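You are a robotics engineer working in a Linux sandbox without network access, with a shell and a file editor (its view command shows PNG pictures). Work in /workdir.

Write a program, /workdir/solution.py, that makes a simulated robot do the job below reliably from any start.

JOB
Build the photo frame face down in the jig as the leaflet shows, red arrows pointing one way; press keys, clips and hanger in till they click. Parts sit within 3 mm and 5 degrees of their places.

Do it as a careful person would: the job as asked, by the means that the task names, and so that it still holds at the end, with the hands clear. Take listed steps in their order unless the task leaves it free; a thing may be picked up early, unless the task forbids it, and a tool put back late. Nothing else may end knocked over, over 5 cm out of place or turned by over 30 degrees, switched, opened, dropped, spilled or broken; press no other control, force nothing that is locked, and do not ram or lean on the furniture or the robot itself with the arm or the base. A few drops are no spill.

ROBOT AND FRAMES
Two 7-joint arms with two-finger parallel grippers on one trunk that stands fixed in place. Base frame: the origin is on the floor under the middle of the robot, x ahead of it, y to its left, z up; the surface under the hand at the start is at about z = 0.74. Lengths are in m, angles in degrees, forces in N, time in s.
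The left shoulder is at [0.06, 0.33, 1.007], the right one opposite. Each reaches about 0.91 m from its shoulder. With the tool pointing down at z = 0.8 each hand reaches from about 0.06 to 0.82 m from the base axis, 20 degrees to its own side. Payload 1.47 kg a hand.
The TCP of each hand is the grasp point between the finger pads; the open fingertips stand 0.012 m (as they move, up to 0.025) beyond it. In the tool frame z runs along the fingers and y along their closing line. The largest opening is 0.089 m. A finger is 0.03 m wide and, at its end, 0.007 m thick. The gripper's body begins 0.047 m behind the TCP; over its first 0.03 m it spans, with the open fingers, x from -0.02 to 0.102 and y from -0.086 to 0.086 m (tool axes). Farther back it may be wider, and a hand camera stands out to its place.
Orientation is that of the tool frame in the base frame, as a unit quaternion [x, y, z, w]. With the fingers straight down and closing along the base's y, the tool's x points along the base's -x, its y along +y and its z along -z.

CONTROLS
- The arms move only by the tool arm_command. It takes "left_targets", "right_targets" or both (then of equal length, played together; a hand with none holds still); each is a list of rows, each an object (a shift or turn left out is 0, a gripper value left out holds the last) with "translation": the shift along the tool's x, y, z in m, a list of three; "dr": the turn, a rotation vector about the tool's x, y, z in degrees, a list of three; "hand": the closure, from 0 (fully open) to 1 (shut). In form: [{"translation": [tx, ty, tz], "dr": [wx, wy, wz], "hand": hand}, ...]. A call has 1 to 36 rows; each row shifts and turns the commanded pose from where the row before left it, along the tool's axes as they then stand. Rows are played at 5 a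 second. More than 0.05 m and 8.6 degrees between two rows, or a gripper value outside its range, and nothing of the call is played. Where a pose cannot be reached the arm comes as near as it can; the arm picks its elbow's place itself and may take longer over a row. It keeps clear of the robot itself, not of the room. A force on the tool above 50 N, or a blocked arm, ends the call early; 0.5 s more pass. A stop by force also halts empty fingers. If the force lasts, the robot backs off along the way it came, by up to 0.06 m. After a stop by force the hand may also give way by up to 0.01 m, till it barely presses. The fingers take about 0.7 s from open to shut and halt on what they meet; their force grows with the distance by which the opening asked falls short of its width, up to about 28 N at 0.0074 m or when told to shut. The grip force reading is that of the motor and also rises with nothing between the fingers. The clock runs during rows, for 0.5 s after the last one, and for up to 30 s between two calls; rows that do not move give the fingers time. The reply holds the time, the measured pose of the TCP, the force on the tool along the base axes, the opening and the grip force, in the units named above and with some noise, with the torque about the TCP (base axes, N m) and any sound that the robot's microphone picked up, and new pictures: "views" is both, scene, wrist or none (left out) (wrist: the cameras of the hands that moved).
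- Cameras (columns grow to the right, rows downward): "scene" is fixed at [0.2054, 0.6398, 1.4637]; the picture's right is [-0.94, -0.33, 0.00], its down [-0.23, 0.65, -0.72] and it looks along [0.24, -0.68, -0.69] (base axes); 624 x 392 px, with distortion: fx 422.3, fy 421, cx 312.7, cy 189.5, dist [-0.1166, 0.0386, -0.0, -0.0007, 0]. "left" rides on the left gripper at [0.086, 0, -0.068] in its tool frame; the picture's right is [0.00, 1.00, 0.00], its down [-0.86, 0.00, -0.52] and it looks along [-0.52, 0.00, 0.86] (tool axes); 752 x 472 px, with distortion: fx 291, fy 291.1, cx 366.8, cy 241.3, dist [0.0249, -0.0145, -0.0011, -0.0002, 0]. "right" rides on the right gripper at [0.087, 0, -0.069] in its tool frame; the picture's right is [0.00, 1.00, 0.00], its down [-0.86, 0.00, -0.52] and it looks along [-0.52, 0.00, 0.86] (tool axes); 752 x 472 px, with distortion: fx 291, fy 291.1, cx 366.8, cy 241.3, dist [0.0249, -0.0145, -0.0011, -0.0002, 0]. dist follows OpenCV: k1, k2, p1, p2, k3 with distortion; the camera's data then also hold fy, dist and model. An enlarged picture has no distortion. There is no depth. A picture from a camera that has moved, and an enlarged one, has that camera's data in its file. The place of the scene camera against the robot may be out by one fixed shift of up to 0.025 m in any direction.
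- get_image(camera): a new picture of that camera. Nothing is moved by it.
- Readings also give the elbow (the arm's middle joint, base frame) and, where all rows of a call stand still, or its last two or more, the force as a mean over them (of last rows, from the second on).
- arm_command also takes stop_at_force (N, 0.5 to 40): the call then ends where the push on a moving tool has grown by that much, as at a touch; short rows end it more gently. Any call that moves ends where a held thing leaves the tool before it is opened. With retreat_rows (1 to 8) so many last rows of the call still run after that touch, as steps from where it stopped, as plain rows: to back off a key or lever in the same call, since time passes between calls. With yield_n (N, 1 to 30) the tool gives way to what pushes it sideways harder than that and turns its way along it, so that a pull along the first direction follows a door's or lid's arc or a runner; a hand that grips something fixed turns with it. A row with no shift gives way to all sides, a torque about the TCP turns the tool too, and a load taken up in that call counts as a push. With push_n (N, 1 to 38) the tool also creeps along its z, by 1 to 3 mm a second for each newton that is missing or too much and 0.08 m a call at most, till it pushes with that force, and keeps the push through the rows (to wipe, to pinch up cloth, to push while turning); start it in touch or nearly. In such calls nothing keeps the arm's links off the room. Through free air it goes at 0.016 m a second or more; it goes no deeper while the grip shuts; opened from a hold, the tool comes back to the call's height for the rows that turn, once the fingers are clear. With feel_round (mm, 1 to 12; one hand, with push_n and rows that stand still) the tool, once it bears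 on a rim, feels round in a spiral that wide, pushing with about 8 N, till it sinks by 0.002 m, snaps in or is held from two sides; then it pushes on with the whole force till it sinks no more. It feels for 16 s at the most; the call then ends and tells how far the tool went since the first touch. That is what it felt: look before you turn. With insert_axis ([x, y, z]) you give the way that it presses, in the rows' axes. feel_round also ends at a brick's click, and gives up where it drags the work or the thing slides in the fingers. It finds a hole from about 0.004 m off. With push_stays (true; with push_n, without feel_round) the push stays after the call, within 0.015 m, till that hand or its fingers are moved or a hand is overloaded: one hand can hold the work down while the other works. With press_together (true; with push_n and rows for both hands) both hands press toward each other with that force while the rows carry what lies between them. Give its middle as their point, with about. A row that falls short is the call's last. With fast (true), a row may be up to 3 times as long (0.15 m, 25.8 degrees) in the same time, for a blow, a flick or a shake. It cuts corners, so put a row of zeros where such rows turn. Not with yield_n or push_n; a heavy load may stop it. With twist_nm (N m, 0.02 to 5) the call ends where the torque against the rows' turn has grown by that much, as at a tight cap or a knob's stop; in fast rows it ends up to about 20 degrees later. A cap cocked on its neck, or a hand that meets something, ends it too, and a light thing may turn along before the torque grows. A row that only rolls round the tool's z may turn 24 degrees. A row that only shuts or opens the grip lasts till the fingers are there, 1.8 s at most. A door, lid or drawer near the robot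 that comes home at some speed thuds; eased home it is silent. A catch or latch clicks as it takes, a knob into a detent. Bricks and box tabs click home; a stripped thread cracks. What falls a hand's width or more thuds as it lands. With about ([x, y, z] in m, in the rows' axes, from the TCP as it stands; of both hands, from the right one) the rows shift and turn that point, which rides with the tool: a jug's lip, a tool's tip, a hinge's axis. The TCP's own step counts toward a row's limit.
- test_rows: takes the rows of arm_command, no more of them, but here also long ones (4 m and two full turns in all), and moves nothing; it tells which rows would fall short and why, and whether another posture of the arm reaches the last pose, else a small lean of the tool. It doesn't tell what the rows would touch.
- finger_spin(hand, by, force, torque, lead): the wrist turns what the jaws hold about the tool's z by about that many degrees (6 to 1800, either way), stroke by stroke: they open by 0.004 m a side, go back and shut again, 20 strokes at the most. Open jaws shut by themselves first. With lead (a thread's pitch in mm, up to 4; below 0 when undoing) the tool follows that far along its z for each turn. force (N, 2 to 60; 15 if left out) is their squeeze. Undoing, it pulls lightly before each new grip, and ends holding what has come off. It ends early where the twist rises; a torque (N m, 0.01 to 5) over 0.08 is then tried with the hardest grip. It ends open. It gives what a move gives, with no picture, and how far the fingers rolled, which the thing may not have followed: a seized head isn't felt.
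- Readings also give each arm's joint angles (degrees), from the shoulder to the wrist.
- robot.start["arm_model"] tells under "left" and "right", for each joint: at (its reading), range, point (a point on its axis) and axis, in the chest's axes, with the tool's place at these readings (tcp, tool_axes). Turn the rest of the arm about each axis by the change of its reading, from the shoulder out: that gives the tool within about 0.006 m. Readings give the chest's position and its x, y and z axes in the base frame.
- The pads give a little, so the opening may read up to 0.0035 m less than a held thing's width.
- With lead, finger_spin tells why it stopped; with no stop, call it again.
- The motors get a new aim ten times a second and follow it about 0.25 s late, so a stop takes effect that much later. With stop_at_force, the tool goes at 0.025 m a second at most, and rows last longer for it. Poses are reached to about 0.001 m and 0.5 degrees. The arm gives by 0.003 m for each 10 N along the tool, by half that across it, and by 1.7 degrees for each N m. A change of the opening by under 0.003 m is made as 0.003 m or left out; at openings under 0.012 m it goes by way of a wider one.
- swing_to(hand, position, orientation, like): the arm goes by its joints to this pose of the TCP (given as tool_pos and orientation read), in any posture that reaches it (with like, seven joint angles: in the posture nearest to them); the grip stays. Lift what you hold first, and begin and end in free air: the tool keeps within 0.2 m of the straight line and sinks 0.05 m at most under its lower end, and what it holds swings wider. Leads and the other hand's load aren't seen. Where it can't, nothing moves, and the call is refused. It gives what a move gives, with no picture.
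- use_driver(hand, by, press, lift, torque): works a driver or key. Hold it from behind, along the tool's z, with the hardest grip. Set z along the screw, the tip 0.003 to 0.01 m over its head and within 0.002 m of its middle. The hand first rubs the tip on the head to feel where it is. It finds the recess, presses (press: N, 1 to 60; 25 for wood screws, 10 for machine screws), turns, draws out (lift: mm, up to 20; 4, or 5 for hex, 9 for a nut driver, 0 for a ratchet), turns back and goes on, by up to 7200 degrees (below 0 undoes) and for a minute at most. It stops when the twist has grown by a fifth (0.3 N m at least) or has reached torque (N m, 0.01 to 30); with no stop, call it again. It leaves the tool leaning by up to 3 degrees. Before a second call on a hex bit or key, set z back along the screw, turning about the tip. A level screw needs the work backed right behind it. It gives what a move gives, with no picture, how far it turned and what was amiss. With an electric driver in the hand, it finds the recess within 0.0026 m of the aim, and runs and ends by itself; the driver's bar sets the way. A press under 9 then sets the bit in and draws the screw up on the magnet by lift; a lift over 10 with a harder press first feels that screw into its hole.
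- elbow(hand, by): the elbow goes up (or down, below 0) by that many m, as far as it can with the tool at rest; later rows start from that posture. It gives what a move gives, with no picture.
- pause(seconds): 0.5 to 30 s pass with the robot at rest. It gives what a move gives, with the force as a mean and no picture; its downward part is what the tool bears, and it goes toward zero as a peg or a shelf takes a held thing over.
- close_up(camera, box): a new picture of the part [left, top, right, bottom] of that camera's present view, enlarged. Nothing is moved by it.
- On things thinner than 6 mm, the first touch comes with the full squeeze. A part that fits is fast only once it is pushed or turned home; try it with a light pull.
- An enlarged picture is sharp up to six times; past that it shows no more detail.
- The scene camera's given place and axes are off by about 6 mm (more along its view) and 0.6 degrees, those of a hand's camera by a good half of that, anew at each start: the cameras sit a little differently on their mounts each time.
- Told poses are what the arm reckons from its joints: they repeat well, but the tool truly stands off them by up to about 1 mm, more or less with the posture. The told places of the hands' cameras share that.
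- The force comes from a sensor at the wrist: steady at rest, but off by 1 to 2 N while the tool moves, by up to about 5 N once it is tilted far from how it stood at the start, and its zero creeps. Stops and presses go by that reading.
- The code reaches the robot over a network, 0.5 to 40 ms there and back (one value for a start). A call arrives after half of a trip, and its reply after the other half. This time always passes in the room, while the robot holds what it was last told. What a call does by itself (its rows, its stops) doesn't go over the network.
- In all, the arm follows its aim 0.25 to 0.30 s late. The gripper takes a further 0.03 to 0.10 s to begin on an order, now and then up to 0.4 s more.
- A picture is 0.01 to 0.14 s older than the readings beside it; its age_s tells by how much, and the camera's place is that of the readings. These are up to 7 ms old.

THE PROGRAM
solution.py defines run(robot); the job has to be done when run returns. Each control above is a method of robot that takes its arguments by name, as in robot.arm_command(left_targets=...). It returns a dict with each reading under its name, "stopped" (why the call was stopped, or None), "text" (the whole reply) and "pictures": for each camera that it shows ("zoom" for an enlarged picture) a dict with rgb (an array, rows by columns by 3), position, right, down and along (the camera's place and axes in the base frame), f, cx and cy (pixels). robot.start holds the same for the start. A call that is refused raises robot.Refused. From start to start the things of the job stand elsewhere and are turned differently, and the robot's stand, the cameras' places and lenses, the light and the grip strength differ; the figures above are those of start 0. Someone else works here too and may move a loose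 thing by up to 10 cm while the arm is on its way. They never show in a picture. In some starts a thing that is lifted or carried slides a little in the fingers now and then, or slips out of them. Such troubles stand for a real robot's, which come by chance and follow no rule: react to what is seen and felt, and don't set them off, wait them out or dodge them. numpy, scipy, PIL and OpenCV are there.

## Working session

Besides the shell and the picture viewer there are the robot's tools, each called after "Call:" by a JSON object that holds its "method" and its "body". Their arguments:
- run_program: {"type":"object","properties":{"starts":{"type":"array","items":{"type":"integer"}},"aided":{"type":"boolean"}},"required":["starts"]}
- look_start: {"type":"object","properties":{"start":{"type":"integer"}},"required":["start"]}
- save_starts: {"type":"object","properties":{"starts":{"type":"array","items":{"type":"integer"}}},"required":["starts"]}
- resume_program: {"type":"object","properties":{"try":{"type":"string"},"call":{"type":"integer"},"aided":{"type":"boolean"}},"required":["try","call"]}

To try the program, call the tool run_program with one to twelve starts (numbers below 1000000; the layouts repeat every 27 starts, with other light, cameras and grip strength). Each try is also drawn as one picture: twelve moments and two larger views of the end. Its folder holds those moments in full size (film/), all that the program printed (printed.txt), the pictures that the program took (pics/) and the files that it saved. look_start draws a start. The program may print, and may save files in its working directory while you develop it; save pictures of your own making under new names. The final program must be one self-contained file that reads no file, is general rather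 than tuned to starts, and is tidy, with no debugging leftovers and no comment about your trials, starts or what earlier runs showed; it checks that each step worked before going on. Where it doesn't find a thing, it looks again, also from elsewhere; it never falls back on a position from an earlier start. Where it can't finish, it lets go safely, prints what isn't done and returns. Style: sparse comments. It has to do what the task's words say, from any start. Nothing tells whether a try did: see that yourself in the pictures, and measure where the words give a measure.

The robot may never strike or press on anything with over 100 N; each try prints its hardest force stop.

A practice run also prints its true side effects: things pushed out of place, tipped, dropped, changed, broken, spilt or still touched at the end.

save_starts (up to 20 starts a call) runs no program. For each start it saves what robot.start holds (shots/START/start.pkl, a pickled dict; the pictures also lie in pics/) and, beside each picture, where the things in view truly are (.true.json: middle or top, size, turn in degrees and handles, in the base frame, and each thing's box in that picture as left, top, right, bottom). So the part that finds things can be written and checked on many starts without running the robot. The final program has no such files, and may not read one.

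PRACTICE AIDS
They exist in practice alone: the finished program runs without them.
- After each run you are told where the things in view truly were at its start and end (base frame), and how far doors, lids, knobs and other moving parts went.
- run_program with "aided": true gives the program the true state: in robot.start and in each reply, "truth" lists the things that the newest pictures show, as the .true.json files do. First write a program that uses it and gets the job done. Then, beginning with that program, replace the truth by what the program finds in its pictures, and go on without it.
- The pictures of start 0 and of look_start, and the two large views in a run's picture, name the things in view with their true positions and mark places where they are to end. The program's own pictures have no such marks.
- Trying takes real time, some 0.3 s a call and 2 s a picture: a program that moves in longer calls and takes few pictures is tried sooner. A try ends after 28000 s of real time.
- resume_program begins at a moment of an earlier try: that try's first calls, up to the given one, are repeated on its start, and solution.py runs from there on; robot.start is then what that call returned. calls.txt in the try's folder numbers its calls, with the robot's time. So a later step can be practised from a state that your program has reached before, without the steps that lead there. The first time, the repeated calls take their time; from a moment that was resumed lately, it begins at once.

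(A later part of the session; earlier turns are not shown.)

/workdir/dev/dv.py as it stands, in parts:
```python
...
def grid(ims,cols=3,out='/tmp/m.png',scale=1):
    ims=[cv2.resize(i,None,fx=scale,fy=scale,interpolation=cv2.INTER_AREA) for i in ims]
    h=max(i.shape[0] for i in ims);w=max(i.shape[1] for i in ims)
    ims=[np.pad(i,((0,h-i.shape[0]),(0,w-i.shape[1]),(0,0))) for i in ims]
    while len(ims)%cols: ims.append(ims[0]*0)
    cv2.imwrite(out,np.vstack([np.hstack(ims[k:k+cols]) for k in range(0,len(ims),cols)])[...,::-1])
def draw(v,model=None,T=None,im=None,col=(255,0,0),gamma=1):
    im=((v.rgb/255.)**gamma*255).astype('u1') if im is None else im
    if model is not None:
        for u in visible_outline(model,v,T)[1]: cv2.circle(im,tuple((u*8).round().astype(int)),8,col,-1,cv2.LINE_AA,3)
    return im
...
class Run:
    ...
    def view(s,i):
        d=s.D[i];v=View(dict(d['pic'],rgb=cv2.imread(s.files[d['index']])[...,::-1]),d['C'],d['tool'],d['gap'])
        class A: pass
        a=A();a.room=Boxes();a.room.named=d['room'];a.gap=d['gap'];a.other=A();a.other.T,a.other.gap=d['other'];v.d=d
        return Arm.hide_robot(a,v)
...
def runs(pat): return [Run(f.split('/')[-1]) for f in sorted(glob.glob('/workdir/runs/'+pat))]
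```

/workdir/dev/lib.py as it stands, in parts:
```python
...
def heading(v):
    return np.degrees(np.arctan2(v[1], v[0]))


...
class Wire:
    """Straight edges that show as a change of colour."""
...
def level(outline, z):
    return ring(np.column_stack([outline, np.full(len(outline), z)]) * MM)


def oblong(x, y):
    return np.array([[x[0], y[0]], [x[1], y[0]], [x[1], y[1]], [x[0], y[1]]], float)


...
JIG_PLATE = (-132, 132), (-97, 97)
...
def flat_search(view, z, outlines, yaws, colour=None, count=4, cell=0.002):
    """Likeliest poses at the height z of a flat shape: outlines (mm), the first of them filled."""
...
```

```bash
cd /workdir && cat src/d_parts.py src/e_grasp.py src/f_find.py
```

```text
# ---------------------------------------------------------------- the kit (sizes in mm)

def at(x=0, y=0, z=0, yaw=0):
    return pose(turn(EZ, yaw), np.array([x, y, z]) * MM)


def arc(radius, centre=(0, 0), span=(0, 330), count=12):
    a = np.radians(np.linspace(*span, count))
    return np.column_stack([np.cos(a), np.sin(a)]) * radius + centre


def level(outline, z):
    return ring(np.column_stack([outline, np.full(len(outline), z)]) * MM)


def oblong(x, y):
    return np.array([[x[0], y[0]], [x[1], y[0]], [x[1], y[1]], [x[0], y[1]]], float)


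def rounded(x, y, z, radius):
    spans = np.array([x, y, z], float)
    return np.vstack([block(*(spans + np.outer(1 - keep, [radius, -radius]))) for keep in np.eye(3)])


def pin(radius, length, x=0):
    return np.vstack([prism(arc(radius, (x, 0)), 1 - length, 0), prism(arc(radius / 2, (x, 0)), -length, -1)])


def quarters(P):
    return [P * [i, j, 1] for i in (1, -1) for j in (1, -1)]


def surface(P, step):
    points = []
    for a, b, c in P[ConvexHull(P).simplices]:
        n = int(np.ceil(max(norm(b - a), norm(c - a), norm(c - b)) / step))
        u, v = np.array([(i, j) for i in range(n + 1) for j in range(n + 1 - i)]).T[:, :, None] / n
        points.append(a + u * (b - a) + v * (c - a))
    points = np.vstack(points)
    return np.vstack([P, points[np.unique(np.round(points / step), axis=0, return_index=True)[1]]])


class Grip:
    """Two opposite faces of a part: those of the block x, y, z that lie across its axis."""

    def __init__(self, axis, x, y, z, worth=0.0):
        P = block(x, y, z)
        self.axis, self.width, self.centre, self.worth = axis, np.ptp(P @ axis), P.mean(0), worth
        self.patch = skin(P - np.outer((P - self.centre) @ axis, axis), max(0.001, np.ptp(P) / 60))


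class Kind:
    """A kind of part; twins are the turns that leave it looking the same."""

    def __init__(self, name, pieces, grips=(), twins=(), shade=None, edges=None, boxes=None):
        self.name, self.grips, self.shade = name, grips, shade
        self.solid = Solid(pieces, shade)
        self.model = self.solid if edges is None else Wire(np.vstack(edges))
        self.boxes = boxes or pieces
        self.twins = [np.eye(4)] + [pose(turn(axis, 180)) for axis in twins]
        self.middle = (self.solid.points.min(0) + self.solid.points.max(0)) / 2
        self.size = np.ptp(self.solid.points, axis=0)
        self.skin = np.vstack([surface(P, 0.001 if shade else 0.003) for P in self.solid.pieces])


def rail_kind(name, half):
    def strip(y, z):
        return prism([(s * (half - 18 + v), v) for v in y for s in (1, -1)], *z)
    along, across = np.array([[1, 1], [-1, 1]]) / np.sqrt(2)
    notch = np.array([-3.33 * along, -5.3 * along + 8.2 * across, 5.3 * along + 8.2 * across, 3.33 * along])
    end = np.vstack([(half - 30, -12), notch + (half - 15, 3), (half, 18)])
    pieces = [strip((-6, 18), (0, 20)), strip((-12, -6), (4, 20)), strip((-18, -12), (7, 12))]
    return Kind(name, pieces, [Grip(EY, (31 - half, half - 31), (-12, 18), (12.5, 20))],
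                edges=[level(np.vstack([end, end[::-1] * [-1, 1]]), 20), level(arc(1.9, (0, -3)), 20)],
                boxes=pieces[1:] + [strip((y, y + 8), (0, 20)) for y in (-6, 2, 10)])


def sheet_kind(name, thickness, arrow=None, holes=()):
    edges = [oblong((-76, 76), (-51, 51))] + [arc(1.85, hole) for hole in holes]
    if arrow is not None:
        edges.append([(arrow + 8, 0), (arrow - 8, 8), (arrow - 8, -8)])
    kind = Kind(name, [block((-76, 76), (-51, 51), (0, thickness))], twins=[EZ] if arrow is None else [],
                edges=[level(e, thickness) for e in edges])
    kind.arrow = arrow
    return kind


LONG_RAIL, SHORT_RAIL = rail_kind("long rail", 107), rail_kind("short rail", 82)
GLASS, PHOTO = sheet_kind("glass", 2), sheet_kind("photo", 2, 55)
BACK = sheet_kind("back", 3.5, 23, [(50.5, 18), (50.5, -18)])
KEY = Kind("key", [prism([(0, 2.85), (0, -2.85), (x, 4.83), (x, -4.83)], -5.85, 5.85) for x in (7.9, -7.9)],
           [Grip(EX, (-7.9, 7.9), (-4.83, 4.83), (-5.85, 5.85), 0.1),
            Grip(EY, (-7.9, 7.9), (-4.83, 4.83), (-5.85, 5.85))], [EX, EY, EZ], "dark")
KEY.grips[1].patch = KEY.grips[1].patch[np.abs(KEY.grips[1].patch[:, 0]) > 0.0075]
CLIP = Kind("clip", [prism(np.vstack([arc(np.array([5.35, 4.6]), (0, -1.4), (180, 360), 9),
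                                      arc(np.array([4.15, 3.6]), (0, 16.6), (0, 180), 9)]), 0, 2),
                     rounded((-2.47, 2.47), (-4.9, 8.95), (1.5, 9.9), 0.5), pin(1.7, 7)],
            [Grip(EX, (-2.47, 2.47), (-4.5, 8.5), (2.5, 9.5), 0.1), Grip(EY, (-2, 2), (-4.9, 8.95), (2.5, 9.5)),
             Grip(EY, (-0.3, 0.3), (-1.7, 1.7), (-6, -0.5), 0.1), Grip(EX, (-1.7, 1.7), (-0.3, 0.3), (-6, -0.5)),
             Grip(EY, (-1.5, 1.5), (-6, 20.2), (0, 2)), Grip(EX, (-5.3, 5.3), (-2, 2), (0, 2), -0.3)], shade="dark")
HANGER = Kind("hanger", [block((-23, 23), (-4.5, 4.5), (0, 0.8)), rounded((-12, 12), (-4, 4), (0.3, 6.9), 0.6),
                         pin(1.6, 3, 18), pin(1.6, 3, -18)],
              [Grip(EY, (-11.5, 11.5), (-4, 4), (1.2, 6.4), 0.2), Grip(EX, (-12, 12), (-3.5, 3.5), (1.2, 6.4)),
               Grip(EX, (-23, 23), (-4.5, 4.5), (0, 0.8)), Grip(EY, (-23, 23), (-4.5, 4.5), (0, 0.8))], [EZ], "brass")
RAILS, SHEETS, SMALL = (LONG_RAIL, SHORT_RAIL), (GLASS, PHOTO, BACK), (KEY, CLIP, HANGER)

# Places in the jig's frame (on the mat under its middle, x along its arrow), in the leaflet's order.
RAIL_PLACES = [(LONG_RAIL, at(0, -64, 10, 180)), (LONG_RAIL, at(0, 64, 10, 0)),
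               (SHORT_RAIL, at(89, 0, 10, -90)), (SHORT_RAIL, at(-89, 0, 10, 90))]
KEY_PLACES = [(KEY, at(92 * i, 67 * j, 24, -45 * i * j)) for i in (1, -1) for j in (-1, 1)]
SHEET_PLACES = [(GLASS, at(z=22)), (PHOTO, at(z=24)), (BACK, at(z=26))]
CLIP_PLACES = [(CLIP, T @ at(0, -3, 20, 180)) for _, T in RAIL_PLACES]
HANGER_ON_BACK = at(50.5, 0, 3.5, 90)

JIG_BLOCKS = quarters(block((107.35, 117.4), (50.3, 92.4), (10, 22))) + quarters(block((75.3, 107.4), (82.35, 92.4), (10, 22)))
JIG_EDGES = Wire(np.vstack(quarters(np.array([
    [[110.4, 50.3, 22], [110.4, 82, 22]], [[117.4, 50.3, 22], [117.4, 92.4, 22]], [[107.35, 50.3, 19], [107.35, 82, 19]],
    [[110.4, 50.3, 22], [117.4, 50.3, 22]], [[75.3, 85.4, 22], [107, 85.4, 22]], [[75.3, 92.4, 22], [117.4, 92.4, 22]],
    [[75.3, 82.35, 19], [107, 82.35, 19]], [[75.3, 85.4, 22], [75.3, 92.4, 22]]]) * MM)))
MAT = (-180, 150), (-430, 430)
JIG_PLATE = (-132, 132), (-97, 97)
HOLDERS = [((-164, -116), (-319, -135.5)), ((-152, -128), (-410, -350))]
RESTS = {GLASS: at(85, -215, 25, 90), PHOTO: at(-45, -215, 25, 90), BACK: at(25, -370, 25, 0)}
FIXTURES = ([block((-700, 900), (-1500, 1500), (-200, -9)), block(*MAT, (-50, 0)), block(*JIG_PLATE, (-20, 10))]
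            + JIG_BLOCKS + [block(*holder, (-20, 10)) for holder in HOLDERS]
            + quarters(block((132, 143), (70, 108), (-20, 10))) + quarters(block((105, 143), (97, 108), (-20, 10)))
            + [apply(T, block((25 * s, 34.5 * s), (-21.5, 21.5), (-45, 0))) for T in RESTS.values() for s in (1, -1)])
# ---------------------------------------------------------------- ways to hold a part

class Grasp:
    """The tool's pose in the part's frame, with the width between the pads."""

    def __init__(self, G, width, worth, touch):
        self.G, self.width, self.worth, self.touch = G, width, worth, touch

    def flipped(self):
        return Grasp(self.G @ at(yaw=180), self.width, self.worth, self.touch)


def grasps_of(kind, down, leans, allowed=None):
    """Grasps from the direction down (part's frame), best first.

    allowed(points) tells which points the fingertips' corners may take.
    """
    found = []
    for grip in kind.grips:
        if abs(grip.axis @ down) > 0.72:
            continue
        for lean in leans:
            R = axes(grip.axis, down - grip.axis * (grip.axis @ down)) @ turn(EY, lean)
            patch, body = (grip.patch - grip.centre) @ R, (kind.skin - grip.centre) @ R
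            proud = body[np.abs(body[:, 1]) > grip.width / 2 + 0.00035]
            reach, step = np.abs(patch[:, 0]).max() + HALF_FINGER, 0.001 if kind.shade else 0.005
            for x in np.arange(-(reach // step), reach // step + 1) * step:
                inside = HALF_FINGER - np.abs(patch[:, 0] - x)
                if inside.max() < 0.0015:
                    continue
                top = patch[inside > 0, 2].min()
                stop = proud[np.abs(proud[:, 0] - x) < HALF_FINGER + 0.0015, 2].min(initial=1) - 0.001
                tips = np.arange(top + 0.002, min(stop, patch[inside > 0, 2].max() + 0.006), 0.0006)
                corners = np.array([[x + i * 0.016, j * (grip.width / 2 + k), 0]
                                    for i in (1, 0, -1) for j in (1, -1) for k in (0.001, 0.008)])
                if allowed is not None and len(tips):
                    points = grip.centre + (corners + tips[:, None, None] * EZ) @ R.T
                    tips = tips[allowed(points.reshape(-1, 3)).reshape(len(tips), -1).all(1)]
                for tip in tips[::-1][:12]:
                    depth = np.minimum(inside, tip - patch[:, 2])
                    held = ramp(depth, 0, 0.002)
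                    touch = held @ patch / held.sum()
                    spread = np.sqrt(held @ norm(patch - touch) ** 2 / held.sum())
                    worth = (grip.worth + 1.5 * ramp(depth.max(), 0.001, 0.005) + 0.4 * held.mean()
                             + 0.5 * ramp(spread, 0, 0.006) - 0.012 * abs(lean) - 8 * abs(x)
                             - abs(grip.axis @ down))
                    origin = grip.centre + R @ [x, 0, tip - fingertip(grip.width)]
                    found.append(Grasp(pose(R, origin), grip.width, worth, grip.centre + R @ touch))
    return sorted(found, key=lambda g: -g.worth)
# ---------------------------------------------------------------- finding things in pictures

def warmth(rgb):
    r, _, b = np.moveaxis(rgb + 4, -1, 0)
    return ramp((r - b) / (r + b), 0.02, 0.1)


def dullness(rgb):
    """Low on the dark, colourless plastic of keys and clips."""
    return np.log(np.ptp(rgb, axis=-1) + 0.3 * rgb.max(-1) + 4)


def yellowness(rgb):
    r, g, b = np.moveaxis(rgb, -1, 0)
    return (np.minimum(r, g) - b - 0.6 * np.abs(r - 1.15 * g)) / (g + 25)


def edge_field(image, scale):
    """Strength (0 to 1) times the doubled-angle direction of the picture's edges."""
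    image = np.atleast_3d(image)
    gx, gy = [np.atleast_3d(cv2.Sobel(image, cv2.CV_32F, i, 1 - i)) / 4 for i in (1, 0)]
    field = np.dstack([np.sum(gx * gx - gy * gy, 2), np.sum(2 * gx * gy, 2)])
    return field / (norm(field) + scale ** 2)[..., None]


def colour_edges(rgb):
    return edge_field(rgb, 0.05 * norm(rgb) + 5)


def shrunk(image, times, blur=0.7):
    return cv2.GaussianBlur(cv2.resize(image, None, fx=1 / times, fy=1 / times, interpolation=cv2.INTER_AREA), (0, 0), blur)


def flat_search(view, z, outlines, yaws, colour=None, count=4, cell=0.002):
    """Likeliest poses at the height z of a flat shape: outlines (mm), the first of them filled."""
    corners = np.array(list(itertools.product(*[(0, n) for n in view.rgb.shape[1::-1]])))
    middle = view.on_level(np.array(view.rgb.shape[1::-1]) / 2, z)[:2]
    seen = np.clip(view.on_level(corners, z)[:, :2], middle - 0.42, middle + 0.42)
    radius = int(norm(outlines[0]).max() * MM / cell) + 4
    low = seen.min(0) - radius * cell
    size = 2 * (np.ptp(seen, axis=0) / cell + 2 * radius).astype(int)
    X, Y = np.meshgrid(*[low[i] + (np.arange(size[i]) - 0.5) * cell / 2 for i in (0, 1)])
    uv = view.project(np.dstack([X, Y, np.full_like(X, z)]))
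    rgb = sample(view.smooth, uv)
    region = 0.1 * (colour(rgb) - 0.7) if colour else np.zeros(X.shape)
    scene = shrunk((np.dstack([colour_edges(rgb), region]) * view.shows(uv)[..., None]).astype(np.float32), 2)
    best, best_yaw = -np.inf, 0
    for yaw in yaws:
        shape = np.zeros((4 * radius + 2,) * 2, np.float32)
        for i, outline in enumerate(outlines):
            corners = np.asarray(outline) @ turn(EZ, yaw)[:2, :2].T * 2 * MM / cell + 2 * radius + 0.5
            cv2.fillPoly(shape, [np.round(corners * 8).astype(np.int32)], float(i == 0), shift=3)
        shape = cv2.GaussianBlur(shape, (0, 0), 0.7)
        pattern = shrunk(np.dstack([edge_field(shape, 0.3), shape]), 2)
        score = cv2.matchTemplate(scene, pattern, cv2.TM_CCORR) / np.sum(pattern[..., :2] ** 2)
        best, best_yaw = np.maximum(best, score), np.where(score > best, yaw, best_yaw)
    found = []
    for _ in range(count):
        row, column = np.unravel_index(best.argmax(), best.shape)
        place = low + (np.array([column, row]) + radius) * cell
        found.append((pose(turn(EZ, best_yaw[row, column]), [*place, z]), float(best[row, column])))
        cv2.circle(best, (int(column), int(row)), int(0.016 / cell), -1, -1)
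    return found


def spots(view, z, shade):
    """Small patches that stand out as a dark or a brass part would: (score, pixel) of each."""
    scale = 1 / view.pixels_per_mm(view.on_level(np.array(view.rgb.shape[1::-1]) / 2, z))
    rgb = cv2.resize(view.smooth, None, fx=scale, fy=scale, interpolation=cv2.INTER_AREA)
    sign, length = (-dullness(rgb), 41) if shade == "dark" else (2 * np.maximum(yellowness(rgb), 0.1), 65)
    sign = cv2.morphologyEx(cv2.medianBlur(sign, 3), cv2.MORPH_OPEN, disc(2 if shade == "dark" else 1))
    ground = cv2.morphologyEx(sign, cv2.MORPH_OPEN, disc(11))
    for a in np.radians(np.arange(0, 180, 15)):
        line, end = np.zeros((length, length), np.uint8), np.round(np.array([np.cos(a), np.sin(a)]) * (length // 2))
        cv2.line(line, *[tuple((length // 2 + s * end).astype(int).tolist()) for s in (1, -1)], 1)
        ground = np.maximum(ground, cv2.morphologyEx(sign, cv2.MORPH_OPEN, line | line[::-1, ::-1]))
    score = cv2.GaussianBlur(np.minimum(sign - ground, 0.6), (0, 0), 3.5 if shade == "dark" else 5)
    found = []
    for row, column in np.argwhere((score == cv2.dilate(score, disc(9))) & (score > 0.07)):
        uv = (np.array([column, row]) + 0.5) / scale - 0.5
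        patch = rgb[max(row - 3, 0):row + 4, max(column - 3, 0):column + 4]
        if shade == "dark":
            likeness = np.mean(ramp(-np.ptp(patch, axis=2) / (patch.max(2) + 40), -0.24, -0.12) * ramp(-patch.max(2), -190, -140))
        else:
            likeness = ramp(np.percentile(yellowness(patch), 70), 0.2, 0.45)
        if view.shows(uv):
            found.append((float(score[row, column] * likeness), uv))
    return found


def attitudes(kind, resting):
    """Rotations to try: those in which the part rests on a level top, or all of them."""
    if resting:
        downs = {KEY: [-EZ, EX, EY], CLIP: [-EZ, EZ, (0.96, 0.08, 0.28), (-0.96, 0.08, 0.28)], HANGER: [-EZ, EZ, EY]}[kind]
    else:
        k = np.arange(90) + 0.5
        downs = np.array([turn(EZ, 137.5 * i) @ [np.sqrt(1 - z * z), 0, z] for i, z in zip(k, 1 - k / 45)])
        downs = downs[{KEY: (downs[:, 0] > -0.1) & (downs[:, 1] > -0.1), CLIP: np.abs(downs[:, 1]) < 0.9,
                       HANGER: (downs[:, 1] > -0.1) & (np.abs(downs[:, 0]) < 0.6)}[kind]]
    return [turn(EZ, yaw) @ axes(np.cross(down, (0.6, 0.7, 0.2)), -unit(down)).T
            for down in downs for yaw in range(0, 360, 8 if kind is HANGER else 15)]


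class Sighting:
    """Several close views of one place, in which a small part's pose is searched."""
    HALF, PER_MM, FINE = 24, 1.5, 5

    def __init__(self, views, P, shade):
        self.views, self.P = views, P
        self.radius = int((17 if shade == "dark" else 26) * self.PER_MM)
        steps = np.arange(-10, 10.1, 0.8) * MM
        self.offsets = np.stack(np.meshgrid(steps, steps, steps), -1).reshape(-1, 3)
        self.scenes, self.cells, self.scales = [], [], []
        n = 2 * (self.radius + self.HALF) + 1
        line = (np.arange(n * self.FINE) + 0.5) / self.FINE - n / 2
        for view in views:
            scale, centre = self.PER_MM / view.pixels_per_mm(P), view.project(P)
            uv = centre + np.dstack(np.meshgrid(line, line)) / scale
            rgb = sample(view.smooth, uv)
            if shade == "dark":
                region = ramp(-np.ptp(rgb, axis=2) / (rgb.max(2) + 30), -0.19, -0.1) * ramp(-rgb.max(2), -190, -140)
            else:
                region = np.maximum(ramp(yellowness(rgb), 0.15, 0.35), 0.7 * ramp(rgb[..., :2].min(2), 235, 250))
            scene = np.dstack([3 * colour_edges(rgb), 0.25 * (region - 0.6)]) * view.shows(uv)[..., None]
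            cell = np.clip(np.round((view.project(P + self.offsets) - centre) * scale), -self.HALF, self.HALF) + self.HALF
            self.scenes.append(shrunk(scene.astype(np.float32), self.FINE))
            self.cells.append((cell @ [1, 2 * self.HALF + 1]).astype(int))
            self.scales.append(scale)

    def match(self, kind, R):
        T, total = pose(R, self.P - R @ kind.middle), 0
        for view, scene, cells, scale in zip(self.views, self.scenes, self.cells, self.scales):
            shape, centre = np.zeros((4 * self.radius + 2,) * 2, np.float32), view.project(self.P)
            for P in kind.solid.placed(T):
                uv = (view.project(P) - centre) * 2 * scale + 2 * self.radius + 0.5
                cv2.fillConvexPoly(shape, cv2.convexHull(np.round(uv * 8).astype(np.int32)), 1, shift=3)
            shape = shrunk(shape, 2, 0.3)
            total = total + cv2.matchTemplate(scene, np.dstack([edge_field(shape, 0.5), shape]), cv2.TM_CCORR).ravel()[cells]
        return total.max(), shifted(T, self.offsets[total.argmax()])

    def best(self, kind, resting):
        matches = sorted((self.match(kind, R) for R in attitudes(kind, resting)), key=lambda m: -m[0])
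        tried, best = [], (None, 0)
        for _, T in matches:
            if any(angle(T @ twin, other) < 20 for twin in kind.twins for other in tried):
                continue
            tried.append(T)
            per_mm = self.views[0].pixels_per_mm(self.P)
            reaches = [max(2, r * per_mm) for r in (1.8, 1.3, 0.9, 0.6, 0.35, 0.2)]
            best = max(best, fit(kind.model, self.views, T, (3, 3, 3, 15, 15, 15), reaches, within=0.15 * per_mm), key=lambda f: f[1])
            if best[1] > 0.92 or len(tried) == (5 if resting else 10):
                break
        return best
```

```bash
cd /workdir && cat dev/dv.py dev/tap.py dev/e5.py dev/e8.py dev/e9.py dev/e10.py dev/p1.py dev/build.py; ls runs | head -80
```

```text
import sys,pickle;sys.path.insert(0,'/workdir/dev')
from lib import *
np.set_printoptions(precision=2,suppress=True,linewidth=200)
def mk(d):
    v=View.__new__(View);v.blockers=None;v.__dict__.update(d);return v
def load(run):
    J,D=pickle.load(open(f'/workdir/runs/{run}/d.pkl','rb'));return J,[mk(d) for d in D]
def grid(ims,cols=3,out='/tmp/m.png',scale=1):
    ims=[cv2.resize(i,None,fx=scale,fy=scale,interpolation=cv2.INTER_AREA) for i in ims]
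    h=max(i.shape[0] for i in ims);w=max(i.shape[1] for i in ims)
    ims=[np.pad(i,((0,h-i.shape[0]),(0,w-i.shape[1]),(0,0))) for i in ims]
    while len(ims)%cols: ims.append(ims[0]*0)
    cv2.imwrite(out,np.vstack([np.hstack(ims[k:k+cols]) for k in range(0,len(ims),cols)])[...,::-1])
def draw(v,model=None,T=None,im=None,col=(255,0,0),gamma=1):
    im=((v.rgb/255.)**gamma*255).astype('u1') if im is None else im
    if model is not None:
        for u in visible_outline(model,v,T)[1]: cv2.circle(im,tuple((u*8).round().astype(int)),8,col,-1,cv2.LINE_AA,3)
    return im
def rect(v,O,a,b,ra,rb,ppm,tick=5,gamma=.8):
    A,B=np.meshgrid(np.arange(ra[0],ra[1],1/ppm),np.arange(rb[0],rb[1],1/ppm))
    im=sample(v.rgb,v.project(O+(A[...,None]*np.array(a)+B[...,None]*np.array(b))*MM));im=((im/255.)**gamma*255).astype('u1')
    o=im.copy()
    for t in range(int(np.ceil(ra[0]/tick))*tick,int(ra[1]),tick):
        x=int(round((t-ra[0])*ppm));cv2.line(o,(x,0),(x,2000),(0,255,255),1)
    for t in range(int(np.ceil(rb[0]/tick))*tick,int(rb[1]),tick):
        x=int(round((t-rb[0])*ppm));cv2.line(o,(0,x),(2000,x),(0,255,255),1)
    im=cv2.addWeighted(im,.75,o,.25,0)
    for t in range(int(np.ceil(ra[0]/tick/2))*tick*2,int(ra[1]),tick*2): cv2.putText(im,str(t),(int((t-ra[0])*ppm)+1,11),0,.4,(255,0,0),1)
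    for t in range(int(np.ceil(rb[0]/tick/2))*tick*2,int(rb[1]),tick*2): cv2.putText(im,str(t),(0,int((t-rb[0])*ppm)-1),0,.4,(255,0,0),1)
    return im
def se3(x): return pose(expm(np.radians(x[3:6])),np.array(x[:3])*MM)
def pfit(make,x0,views,solid,reaches=(25,15,8,5,3,2),shade=None,prior=.3):
    x0=np.array(x0,float);n0=len(x0);x=np.r_[x0,np.zeros(2*len(views))]
    for reach in reaches:
        G=make(x[:n0]);W=np.vstack(G) if solid else np.reshape(G,(-1,3));O=[]
        for k,v in enumerate(views):
            sh=v.C[:3,:2]@x[n0+2*k:n0+2*k+2]*MM;uv=v.project(W+sh)
            if solid:
                E=[];o=0;H=[]
                for P in G:
                    h=cv2.convexHull(uv[o:o+len(P)].astype('f4'),returnPoints=False)[:,0]+o;o+=len(P);E+=list(zip(h,np.roll(h,-1)));H.append(uv[h])
                E=np.array(E)
            else: E=np.arange(len(W)).reshape(-1,2)
            l=norm(uv[E[:,1]]-uv[E[:,0]])+1e-9;e=np.cumsum(l);at=np.arange(2,e[-1],5);j=np.searchsorted(e,at);s=(1-(e[j]-at)/l[j])[:,None]
            a,b=E[j].T;d=unit(uv[b]-uv[a]);n=np.c_[d[:,1],-d[:,0]];u=v.project(W[a]+s*(W[b]-W[a])+sh);ok=v.shows(u)
            if solid:
                for h in H:
                    d=np.roll(h,-1,0)-h;N=np.c_[d[:,1],-d[:,0]];ok&=((u+1.5*n)@N.T-np.sum(h*N,1)).max(1)>0
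            if not ok.any(): continue
            o,st=find_edges(v,u[ok],n[ok],reach,shade);O.append((k,v,a[ok],b[ok],s[ok],u[ok]+o[:,None]*n[ok],n[ok],st))
        def f(x):
            G=make(x[:n0]);W=np.vstack(G) if solid else np.reshape(G,(-1,3))
            return np.concatenate([np.sum((v.project(W[a]+s*(W[b]-W[a])+v.C[:3,:2]@x[n0+2*k:n0+2*k+2]*MM)-o)*n,1)*st for k,v,a,b,s,o,n,st in O]+[np.tile(x[n0:]*1.0,60),(x[:n0]-x0)*prior])
        r=least_squares(f,x,loss='cauchy',f_scale=max(reach/4,.6),max_nfev=15);x=r.x
    print('med',np.median(abs(r.fun)).round(2),'shifts',abs(x[n0:]).max().round(2));return x[:n0]
import glob
class Run:
    def __init__(s,name):
        s.dir=glob.glob(f'/workdir/runs/{name}')[-1];s.name=s.dir.split('/')[-1];s.extra,s.D,s.true=pickle.load(open(s.dir+'/d.pkl','rb'))
        s.files=sorted((f for f in glob.glob(s.dir+'/pics/*.png') if '/000_' not in f),key=lambda f:int(f.split('/')[-1].split('_')[0]))
    def view(s,i):
        d=s.D[i];v=View(dict(d['pic'],rgb=cv2.imread(s.files[d['index']])[...,::-1]),d['C'],d['tool'],d['gap'])
        class A: pass
        a=A();a.room=Boxes();a.room.named=d['room'];a.gap=d['gap'];a.other=A();a.other.T,a.other.gap=d['other'];v.d=d
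        return Arm.hide_robot(a,v)
    def tagged(s,tag): return [i for i,d in enumerate(s.D) if d.get('tag')==tag]
def runs(pat): return [Run(f.split('/')[-1]) for f in sorted(glob.glob('/workdir/runs/'+pat))]
import pickle,time
np.set_printoptions(precision=2,suppress=True,linewidth=200)
LOG=open('log.txt','w');DATA=[];TRUE={}
def log(*a): print(*a,file=LOG,flush=True)
class Tap:
    n=0;pics=0;t=0
    def __init__(s,r): s.r=r
    def __getattr__(s,k):
        f=getattr(s.r,k)
        if k in('start','Refused'): return f
        def g(**a):
            o=f(**a);Tap.n+=1;Tap.t=o.get('time',Tap.t)
            if k in('get_image','close_up'): Tap.pics+=1;TRUE[Tap.pics-1]=o.get('truth')
            t=[l for l in o['text'].split('\n') if not any(l.startswith(k) for k in('left_','right_','chest','time','left joints','right joints'))]
            if t and k in('arm_command','swing_to'): log('   #',Tap.n,'|'.join(t).split('; the commanded')[0][:260])
            return o
        return g
_vo=Arm.view_of
def view_of(self,pic):
    v=_vo(self,pic);v.index=Tap.pics-1;v.arm=self.name;v.call=Tap.n
    DATA.append(dict(index=v.index,arm=self.name,call=Tap.n,C=v.C,tool=v.tool,gap=self.gap,other=(self.other.T,self.other.gap),room=dict(self.room.named),pic={k:pic.get(k) for k in('f','fy','cx','cy','dist') if pic.get(k) is not None}))
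    return v
Arm.view_of=view_of
def dump(extra=None): pickle.dump((extra,DATA,TRUE),open('d.pkl','wb'))
import pickle,time
np.set_printoptions(precision=2,suppress=True,linewidth=200)
def setup(robot):
    room=Boxes();L=Arm(robot,'left',room);R=Arm(robot,'right',room);L.other=R;R.other=L
    J=np.array([t for t in robot.start['truth'] if t['name']=='mounted photo'][0]['centre'])+[.045,.215,-.026]
    room.put('t',pose(None,J),[block((-900,900),(-1500,1500),(-100,27)),block((190,500),(-250,250),(0,100)),block((230,500),(-250,250),(0,300))])
    park=lambda A:A.travel(pose(downward(-A.side*120),[0.33,A.side*0.45,1.0]))
    park(R)
    for A in (L,R):
        A.travel(pose(downward(-A.side*165),J+[-.03,0,.06]));A.rest()
        t=time.time();print(A.name,A.calibrate(),(inv(A.mount)@A.true_mount)[:3,3]*1000,np.degrees(logm(inv(A.mount)@A.true_mount)),time.time()-t)
        if A is L: park(A)
    return L,R,J,park
DATA=[]
def shoot(A,P,span,tag,dirs=((0,0),),dist=.15):
    for az,el in dirs:
        s=turn(EZ,az)@turn(EY,-el)@-EZ
        c=[A.eye_pose(P,s,d,cs,sl) for d in (dist,dist+.05) for sl in (20,0,35) for cs in (az+180,az+120,az-120,az+60,az-60,az)]
        for T in c:
            q=A.postures(T)
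            if q and A.clear(q[0],T,OPEN,.012):
                try: A.travel(T)
                except Failed as e: print(tag,e);continue
                A.rest();v=A.zoom(P,span);v._smooth=None;DATA.append(dict(tag=tag,P=P,arm=A.name,T=A.T,**v.__dict__));break
        else: print('no view',tag,az,el)
def say(tag,r):
    t=[l for l in r['text'].split('\n') if not any(l.startswith(k) for k in('left_','right_','chest','time'))]
    print('  ',tag,'|'.join(t)[:330])
def tr(robot,name):
    return [t for t in robot.start['truth'] if name in t['name']]
def now(A,name):
    return [(t['centre'],t['yaw'],t['tilt']) for t in A.robot.get_image(camera=A.name)['truth'] if name in t['name']]
class Tap:
    def __init__(s,r): s.r=r;s.n=0
    def __getattr__(s,k):
        f=getattr(s.r,k)
        if k in('start','Refused'): return f
        def g(**a):
            o=f(**a);s.n+=1
            t=[l for l in o['text'].split('\n') if not any(l.startswith(k) for k in('left_','right_','chest','time','left joints','right joints'))]
            if t and k in('arm_command','swing_to'): print('   #',s.n,'|'.join(t)[:260])
            return o
        return g
def setup2(robot):
    robot=Tap(robot)
    L,R,J,park=setup(robot);room=L.room;J=pose(None,J);room.drop('t');room.put('bench',J,FIXTURES+[block((190,500),(-250,250),(0,100)),block((230,500),(-250,250),(0,300))]);park(R)
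    return L,R,J,park,room
def choose(A,kind,P,S,room,leans=(0,10,-10,20,-20)):
    ok=lambda p:(room.distance(apply(P,p),.01)>.001)&((room.distance(apply(S,p),.01)>.001) if S is not None else True)
    for g in grasps_of(kind,-P[2,:3],leans,ok):
        c=[]
        for h in(g,g.flipped()):
            q=[A.posture_for([backed(X@h.G,.05),X@h.G]) for X in(P,S) if X is not None]
            if all(k is not None for k in q) and hand_room(room,P@h.G,h.width+.005)>.0008: c.append((sum(map(A.strain,q)),h))
        if c: return min(c,key=lambda c:c[0])[1]
def pick(A,T,w):
    A.travel(backed(T,.045),[T],w+.007);A.follow([backed(T,.015)]);A.settle(backed(T,.015));A.touch(T[:3,2]*.015,4,.002);A.settle(T)
    r=A.play([A.aim]*3,[0]*3);g=A.gap;A.follow([raised(A.aim,.05)],step=.015);print('picked',g,A.gap)
def jig_by(A,J,P):
    v=A.look();v.blockers=None
    T,s=fit(JIG_EDGES,[v],J,(2,2,1,.05,.05,.5),(5,3,2,2));print('jig',(T-J)[:3,3]*1000,round(s,2));return T
def rails(robot,L,J,room):
    src={LONG_RAIL:tr(robot,'long frame'),SHORT_RAIL:tr(robot,'short frame')}
    for i,(kind,S) in enumerate(RAIL_PLACES):
        t=src[kind].pop();P=pose(turn(EZ,t['yaw']),np.array(t['centre'])-[0,0,.01]);S=J@S
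        g=choose(L,kind,P,S,room);pick(L,P@g.G,g.width);L.load=apply(inv(g.G),kind.solid.points)
        T=S@g.G;out=S[:3,1]
        L.travel(shifted(T,EZ*.04+out*.002),[T]);H=shifted(T,EZ*.023+out*.002);L.follow([H]);L.settle(H)
        for w in (-EZ*.01,-EZ*.003-out*.0016,-EZ*.013):
            if L.touch(w,8): break
        print('rail',i,(L.T-T)[:3,3]*1000,L.force);L.set_gap(g.width+.007,3);L.load=None;L.follow([backed(L.aim,.05)]);room.put(f'r{i}',S,kind.boxes)
    print(now(L,'rail'))
def press(A,P,R,F):
    T=pose(R,P-R[:,2]*fingertip(0));A.follow([raised(T,.016)],0,still=2);A.touch(-EZ*.02,3);print('press touch',(A.T-T)[2,3]*1000)
    for f in F:
        r=A.play([A.aim]*6,push_n=f);print('press',f,(A.T-T)[:3,3]*1000,A.force)
    A.withdraw(-A.T[:3,2]*.02);A.follow([raised(T,.04)])
def run(robot):
    L,R,J,park,room=setup2(robot)
    rails(robot,L,J,room)
    for i,((kind,S),t) in enumerate(zip(KEY_PLACES,tr(robot,'bow tie'))):
        P=pose(turn(EZ,t['yaw']-45),t['centre']);S=J@S
        g=choose(L,kind,P,raised(S,.006),room);pick(L,P@g.G,g.width);T=S@g.G;print(inv(g.G)[:3,3]*1000)
        H=shifted(T,np.array([0,.7*i,14])*MM);L.travel(raised(H,.03),[T]);L.follow([H]);L.settle(H)
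        hit=L.touch(-EZ*.0075,3,.0005);print('key',i,hit,(L.T-T)[:3,3]*1000,L.force)
        if (L.T-T)[2,3]>.0095:
            r=L.play([L.aim]*2,push_n=10,feel_round=4);print((L.T-T)[:3,3]*1000,L.force)
        L.zoom(S[:3,3],.04);L.set_gap(g.width+.006,3);L.follow([raised(L.aim,.02)]);L.zoom(S[:3,3],.04)
        press(L,S[:3,3]+EZ*.006,T[:3,:3],(10,20,35));L.zoom(S[:3,3],.04)
    print(now(L,'key'),now(L,'rail'))
def pinch(P,u,e,th,gap,D,sign):
    z=u*np.cos(np.radians(th))-EZ*np.sin(np.radians(th));v=u*np.sin(np.radians(th))+EZ*np.cos(np.radians(th))
    return P@pose(axes(sign*v,z),e+v*gap/2-z*(fingertip(gap)-D))
def run(robot):
    L,R,J,park,room=setup2(robot);J=raised(J,-.0005)
    rails(robot,L,J,room)
    for (kind,S),m,th,name in zip(SHEET_PLACES,(EY,-EX,-EX),(56,52,40),('glass','mounted','photo back')):
        S=J@S;P=J@RESTS[kind];u=-m;e=m*kind.size/2;t=kind.size[2];D=.011;Ln=abs(m@kind.size)
        if kind is GLASS: S=S@at(yaw=180)
        gap=.002+(t+.002+D*np.sin(np.radians(th)))/np.cos(np.radians(th))
        c=[]
        for sg in(1,-1):
            q=[R.posture_for([backed(T,.06),T]) for T in (pinch(X,u,e,th,gap,D,sg) for X in(P,S))]
            if all(k is not None for k in q): c.append((sum(map(R.strain,q)),sg))
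        sg=min(c)[1];T=pinch(P,u,e,th,gap,D,sg);T=shifted(T,-T[:3,1]*sg*.002)
        print(name,gap,sg,hand_room(room,T,gap))
        L.travel(L.eye_pose(J[:3,3]+[0,0,.03],(0.1,-1,-1.2),.3,180,20))
        R.travel(backed(T,.05),[T],gap);R.follow([backed(T,.025)]);R.settle(backed(T,.025));R.touch(T[:3,2]*.025,3,.002)
        R.play([R.aim]*4,[0]*4);print('shut',R.gap,R.force,now(L,name));L.zoom(P[:3,3],.15)
        for dz in (.01,.02,.03,.04,.04):
            R.follow([raised(R.aim,dz)],step=.006);print(dz,R.gap,R.force,now(L,name))
        L.zoom(R.T[:3,3]-[0,0,.04],.2)
        G=pinch(np.eye(4),u,e,0,t,D,sg);R.load=apply(inv(G),kind.skin[::40])
        print('pred',apply(R.T@inv(G),kind.middle)*1000)
        far=apply(S,-e);ax=np.cross(EZ,S[:3,:3]@u);uw=S[:3,:3]@u
        Sp=lambda a:turned(S,turn(ax,a),far)
        H=shifted(Sp(th),-uw*.002)@G
        R.travel(raised(H,.04),[H]);R.follow([raised(H,.015)]);R.settle(raised(H,.015));print('hover',apply(R.T@inv(G),kind.middle)*1000,now(L,name))
        R.touch(-EZ*.02,1.5,.0006);print('down',(R.T-H)[:3,3]*1000);L.zoom(S[:3,3],.15)
        off=R.aim[:3,3]-H[:3,3]
        a1=np.degrees(np.arcsin((.030+.001-(S[2,3]-J[2,3])+D*np.sin(np.radians(th))+.007*np.cos(np.radians(th)))/Ln))
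        ps=[];gs=[]
        for a in np.linspace(th,a1,24):
            f=np.radians(th-a);g=D*np.tan(f)+t/np.cos(f)+.004
            ps.append(shifted(pinch(np.eye(4),uw,apply(Sp(a),e),th,g,D,sg),off*0));gs.append(g)
        for k in range(0,24,8): R.play(ps[k:k+8],gs[k:k+8]);print('low',R.gap,R.force,now(L,name))
        L.zoom(S[:3,3],.15)
        R.follow([shifted(R.aim,-uw*.015)],step=.001);R.load=None;R.follow([backed(raised(R.aim,.02),.04)]);print('end',now(L,name));L.zoom(S[:3,3],.15)
def run(robot):
    robot=Tap(robot);room=Boxes();L=Arm(robot,'left',room);R=Arm(robot,'right',room);L.other=R;R.other=L
    J=pose(None,np.array([t for t in robot.start['truth'] if t['name']=='mounted photo'][0]['centre'])+[.045,.215,-.0265])
    room.put('bench',J,FIXTURES).put('leaflet',J,[block((200,500),(-200,200),(0,60)),block((240,500),(-200,200),(0,300))])
    for k in SHEETS: room.put(k.name,J@RESTS[k],k.boxes)
    def park(A):
        T=pose(downward(-A.side*60),[0.3,A.side*0.5,1.02])
        if norm(A.T[:3,3]-T[:3,3])>.02: A.travel(T)
    def shot(A,P,s,d,span,**tag):
        park(A.other)
        if A.vantage(P,s,d): A.zoom(P,span) if span else A.look();DATA[-1].update(P=P,**tag);return True
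        log('no view',P,s)
    try:
        shot(L,np.array([.52,-.02,.75]),-EZ,.48,0,tag='over')
        for A in (R,L):
            park(A.other);A.travel(pose(downward(-A.side*120),J[:3,3]+[-.03,0,.06]));A.rest();log(A.calibrate())
        for A in (L,R):
            for x,y in((-115,0),(95,0),(95,310),(-115,310)):
                if y or A is L: any(shot(A,apply(J,np.array([x,y*A.side,0])*MM),sight_from(180,t),.33,.24,tag='survey') for t in(0,15,30))
            tt={(t['name'],tuple(np.round(t['centre'],2))):t for l in [robot.start['truth']]+list(TRUE.values()) for t in l}
            for t in tt.values():
                P=np.array(t['centre'])
                if (P[1]>0)==(A is L) and t['name'] in('bow tie key','back clip','toothed brass hanger'):
                    P=P+np.random.randn(3)*.0015;az=heading(P-J[:3,3]) if P[2]<J[2,3]+.002 else heading(A.shoulder-P)
                    for s in(-EZ,sight_from(az-45,35),sight_from(az+45,35)): shot(A,P,s,.15,.06 if 'hang' in t['name'] else .04,tag='part',truth=t)
    finally: dump(J)
from dv import *
import time,sys
from multiprocessing import Pool
cv2.setNumThreads(1)
K={'bow tie key':KEY,'back clip':CLIP,'toothed brass hanger':HANGER}
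def do(r):
    out=[]
    for P,I in itertools.groupby(r.tagged('part'),lambda i:tuple(r.D[i]['P'])):
        I=list(I);t=r.D[I[0]]['truth'];k=K[t['name']];V=[r.view(i) for i in I];t0=time.time()
        P=np.array(P)+np.random.RandomState(I[0]).randn(3)*[.002,.002,.003]
        s=Sighting(V,P,k.shade);T,sc=s.best(k,True);s0=sc
        if sc<.8: T,sc=max((T,sc),s.best(k,False),key=lambda f:f[1])
        dt=time.time()-t0
        o=s.best({KEY:CLIP,CLIP:KEY}[k],True)[1] if k is not HANGER else 0
        e=(apply(T,k.middle)-t['centre'])*1000;tilt=np.degrees(np.arccos(T[2,2]))
        if k is KEY: tilt=min(tilt,180-tilt)
        out.append((r.name[-2:],I[0],k.name,round(s0,2),round(sc,2),round(o,2),e,round(tilt),t['tilt'],round(dt,1),T,[draw(v,k.model,T,gamma=.7) for v in V] if sc<.85 else None))
    return out
if __name__=='__main__':
    O=sum(Pool(2).map(do,runs('015*')),[]);pickle.dump([o[:11] for o in O],open('/tmp/p1.pkl','wb'))
    for k in('key','clip','hanger'):
        o=[x for x in O if x[2]==k];print(k,len(o),np.percentile([x[4] for x in o],[10,50,90]),'other',max(x[5] for x in o),'err',np.median([x[6] for x in o],0),np.median([abs(x[6]) for x in o],0),'t',np.median([x[9] for x in o]),max(x[9] for x in o))
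    B=sorted([x for x in O if x[4]<.78 or norm(x[6])>2.5 or abs(x[7]-x[8])>4],key=lambda x:x[4])
    for x in B: print(*x[:10])
    grid([im for x in B if x[11] for im in (x[11]*3)[:3]][:36],6,scale=.4)
import sys,glob
s='\n\n'.join(open(f).read() for f in sorted(glob.glob('/workdir/src/*.py')))
for e in sys.argv[1:]: s+='\n\n'+open(f'/workdir/dev/{e}.py').read()
compile(s,'solution.py','exec')
open('/workdir/solution.py','w').write(s)
open('/workdir/dev/lib.py','w').write('\n\n'.join(open(f).read() for f in sorted(glob.glob('/workdir/src/*.py'))))
003_start0
004_start0
005_start0
006_start27
007_start27
008_start13
009_start15
009_start20
009_start42
010_start42
011_start0
012_start0
013_start0
014_start0
015_start28
015_start29
015_start30
015_start31
015_start34
015_start35
015_start37
015_start38
015_start43
015_start47
015_start48
015_start49
```

View /workdir/start0/pics/000_scene.png

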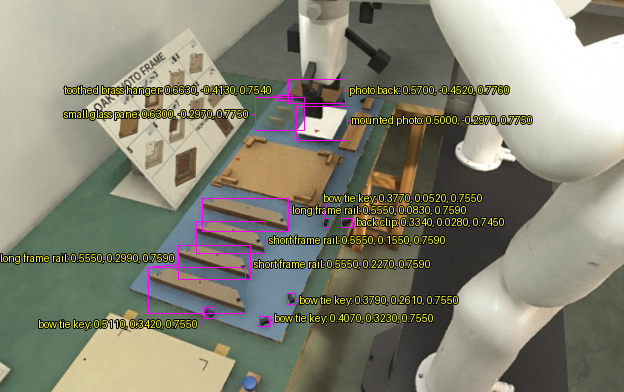

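```bash
cd /workdir/dev && cat > t2.py <<'E'
from dv import *
import time
ims=[]
for r in runs('015*'):
    v=r.view(0);J=r.extra;t=time.time()
    f=flat_search(v,.759,[oblong(*JIG_PLATE)],range(-24,25,4),warmth,2,.004)
    print(r.name,[( ((T-J)[:2,3]*1000).round(),round(heading(T[:,0])),round(s,2)) for T,s in f],round(time.time()-t,2))
    ims.append(draw(v,Wire(level(oblong(*JIG_PLATE),0)),f[0][0]))
grid(ims,3,scale=.8)
E
python3 t2.py
```

```text
015_start28 [(array([-6., -2.]), 0, 2.37), (array([10., -6.]), 0, 1.9)] 0.2
015_start29 [(array([1., 4.]), 0, 2.02), (array([17.,  0.]), 0, 1.59)] 0.18
015_start30 [(array([-3., -1.]), 0, 2.43), (array([ 13., 571.]), 0, 1.87)] 0.17
015_start31 [(array([ 2., -8.]), 0, 2.46), (array([18., -4.]), 0, 1.87)] 0.17
015_start34 [(array([0., 5.]), 0, 2.4), (array([16.,  9.]), 0, 1.9)] 0.17
015_start35 [(array([ 16., 576.]), 0, 1.6), (array([-4.,  0.]), 0, 1.58)] 0.18
015_start37 [(array([ 6., -1.]), 0, 2.03), (array([22., -5.]), 4, 1.37)] 0.17
015_start38 [(array([-4., -3.]), 0, 2.36), (array([16., -3.]), 0, 1.89)] 0.18
015_start43 [(array([-4.,  2.]), 0, 2.35), (array([ 12., 570.]), 0, 1.82)] 0.17
015_start47 [(array([1., 1.]), 0, 2.2), (array([17., -3.]), 0, 1.64)] 0.17
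015_start48 [(array([ 4., -6.]), 0, 2.41), (array([20., -2.]), 0, 1.91)] 0.17
015_start49 [(array([-2.,  0.]), 0, 2.39), (array([14.,  4.]), 0, 1.66)] 0.17
```

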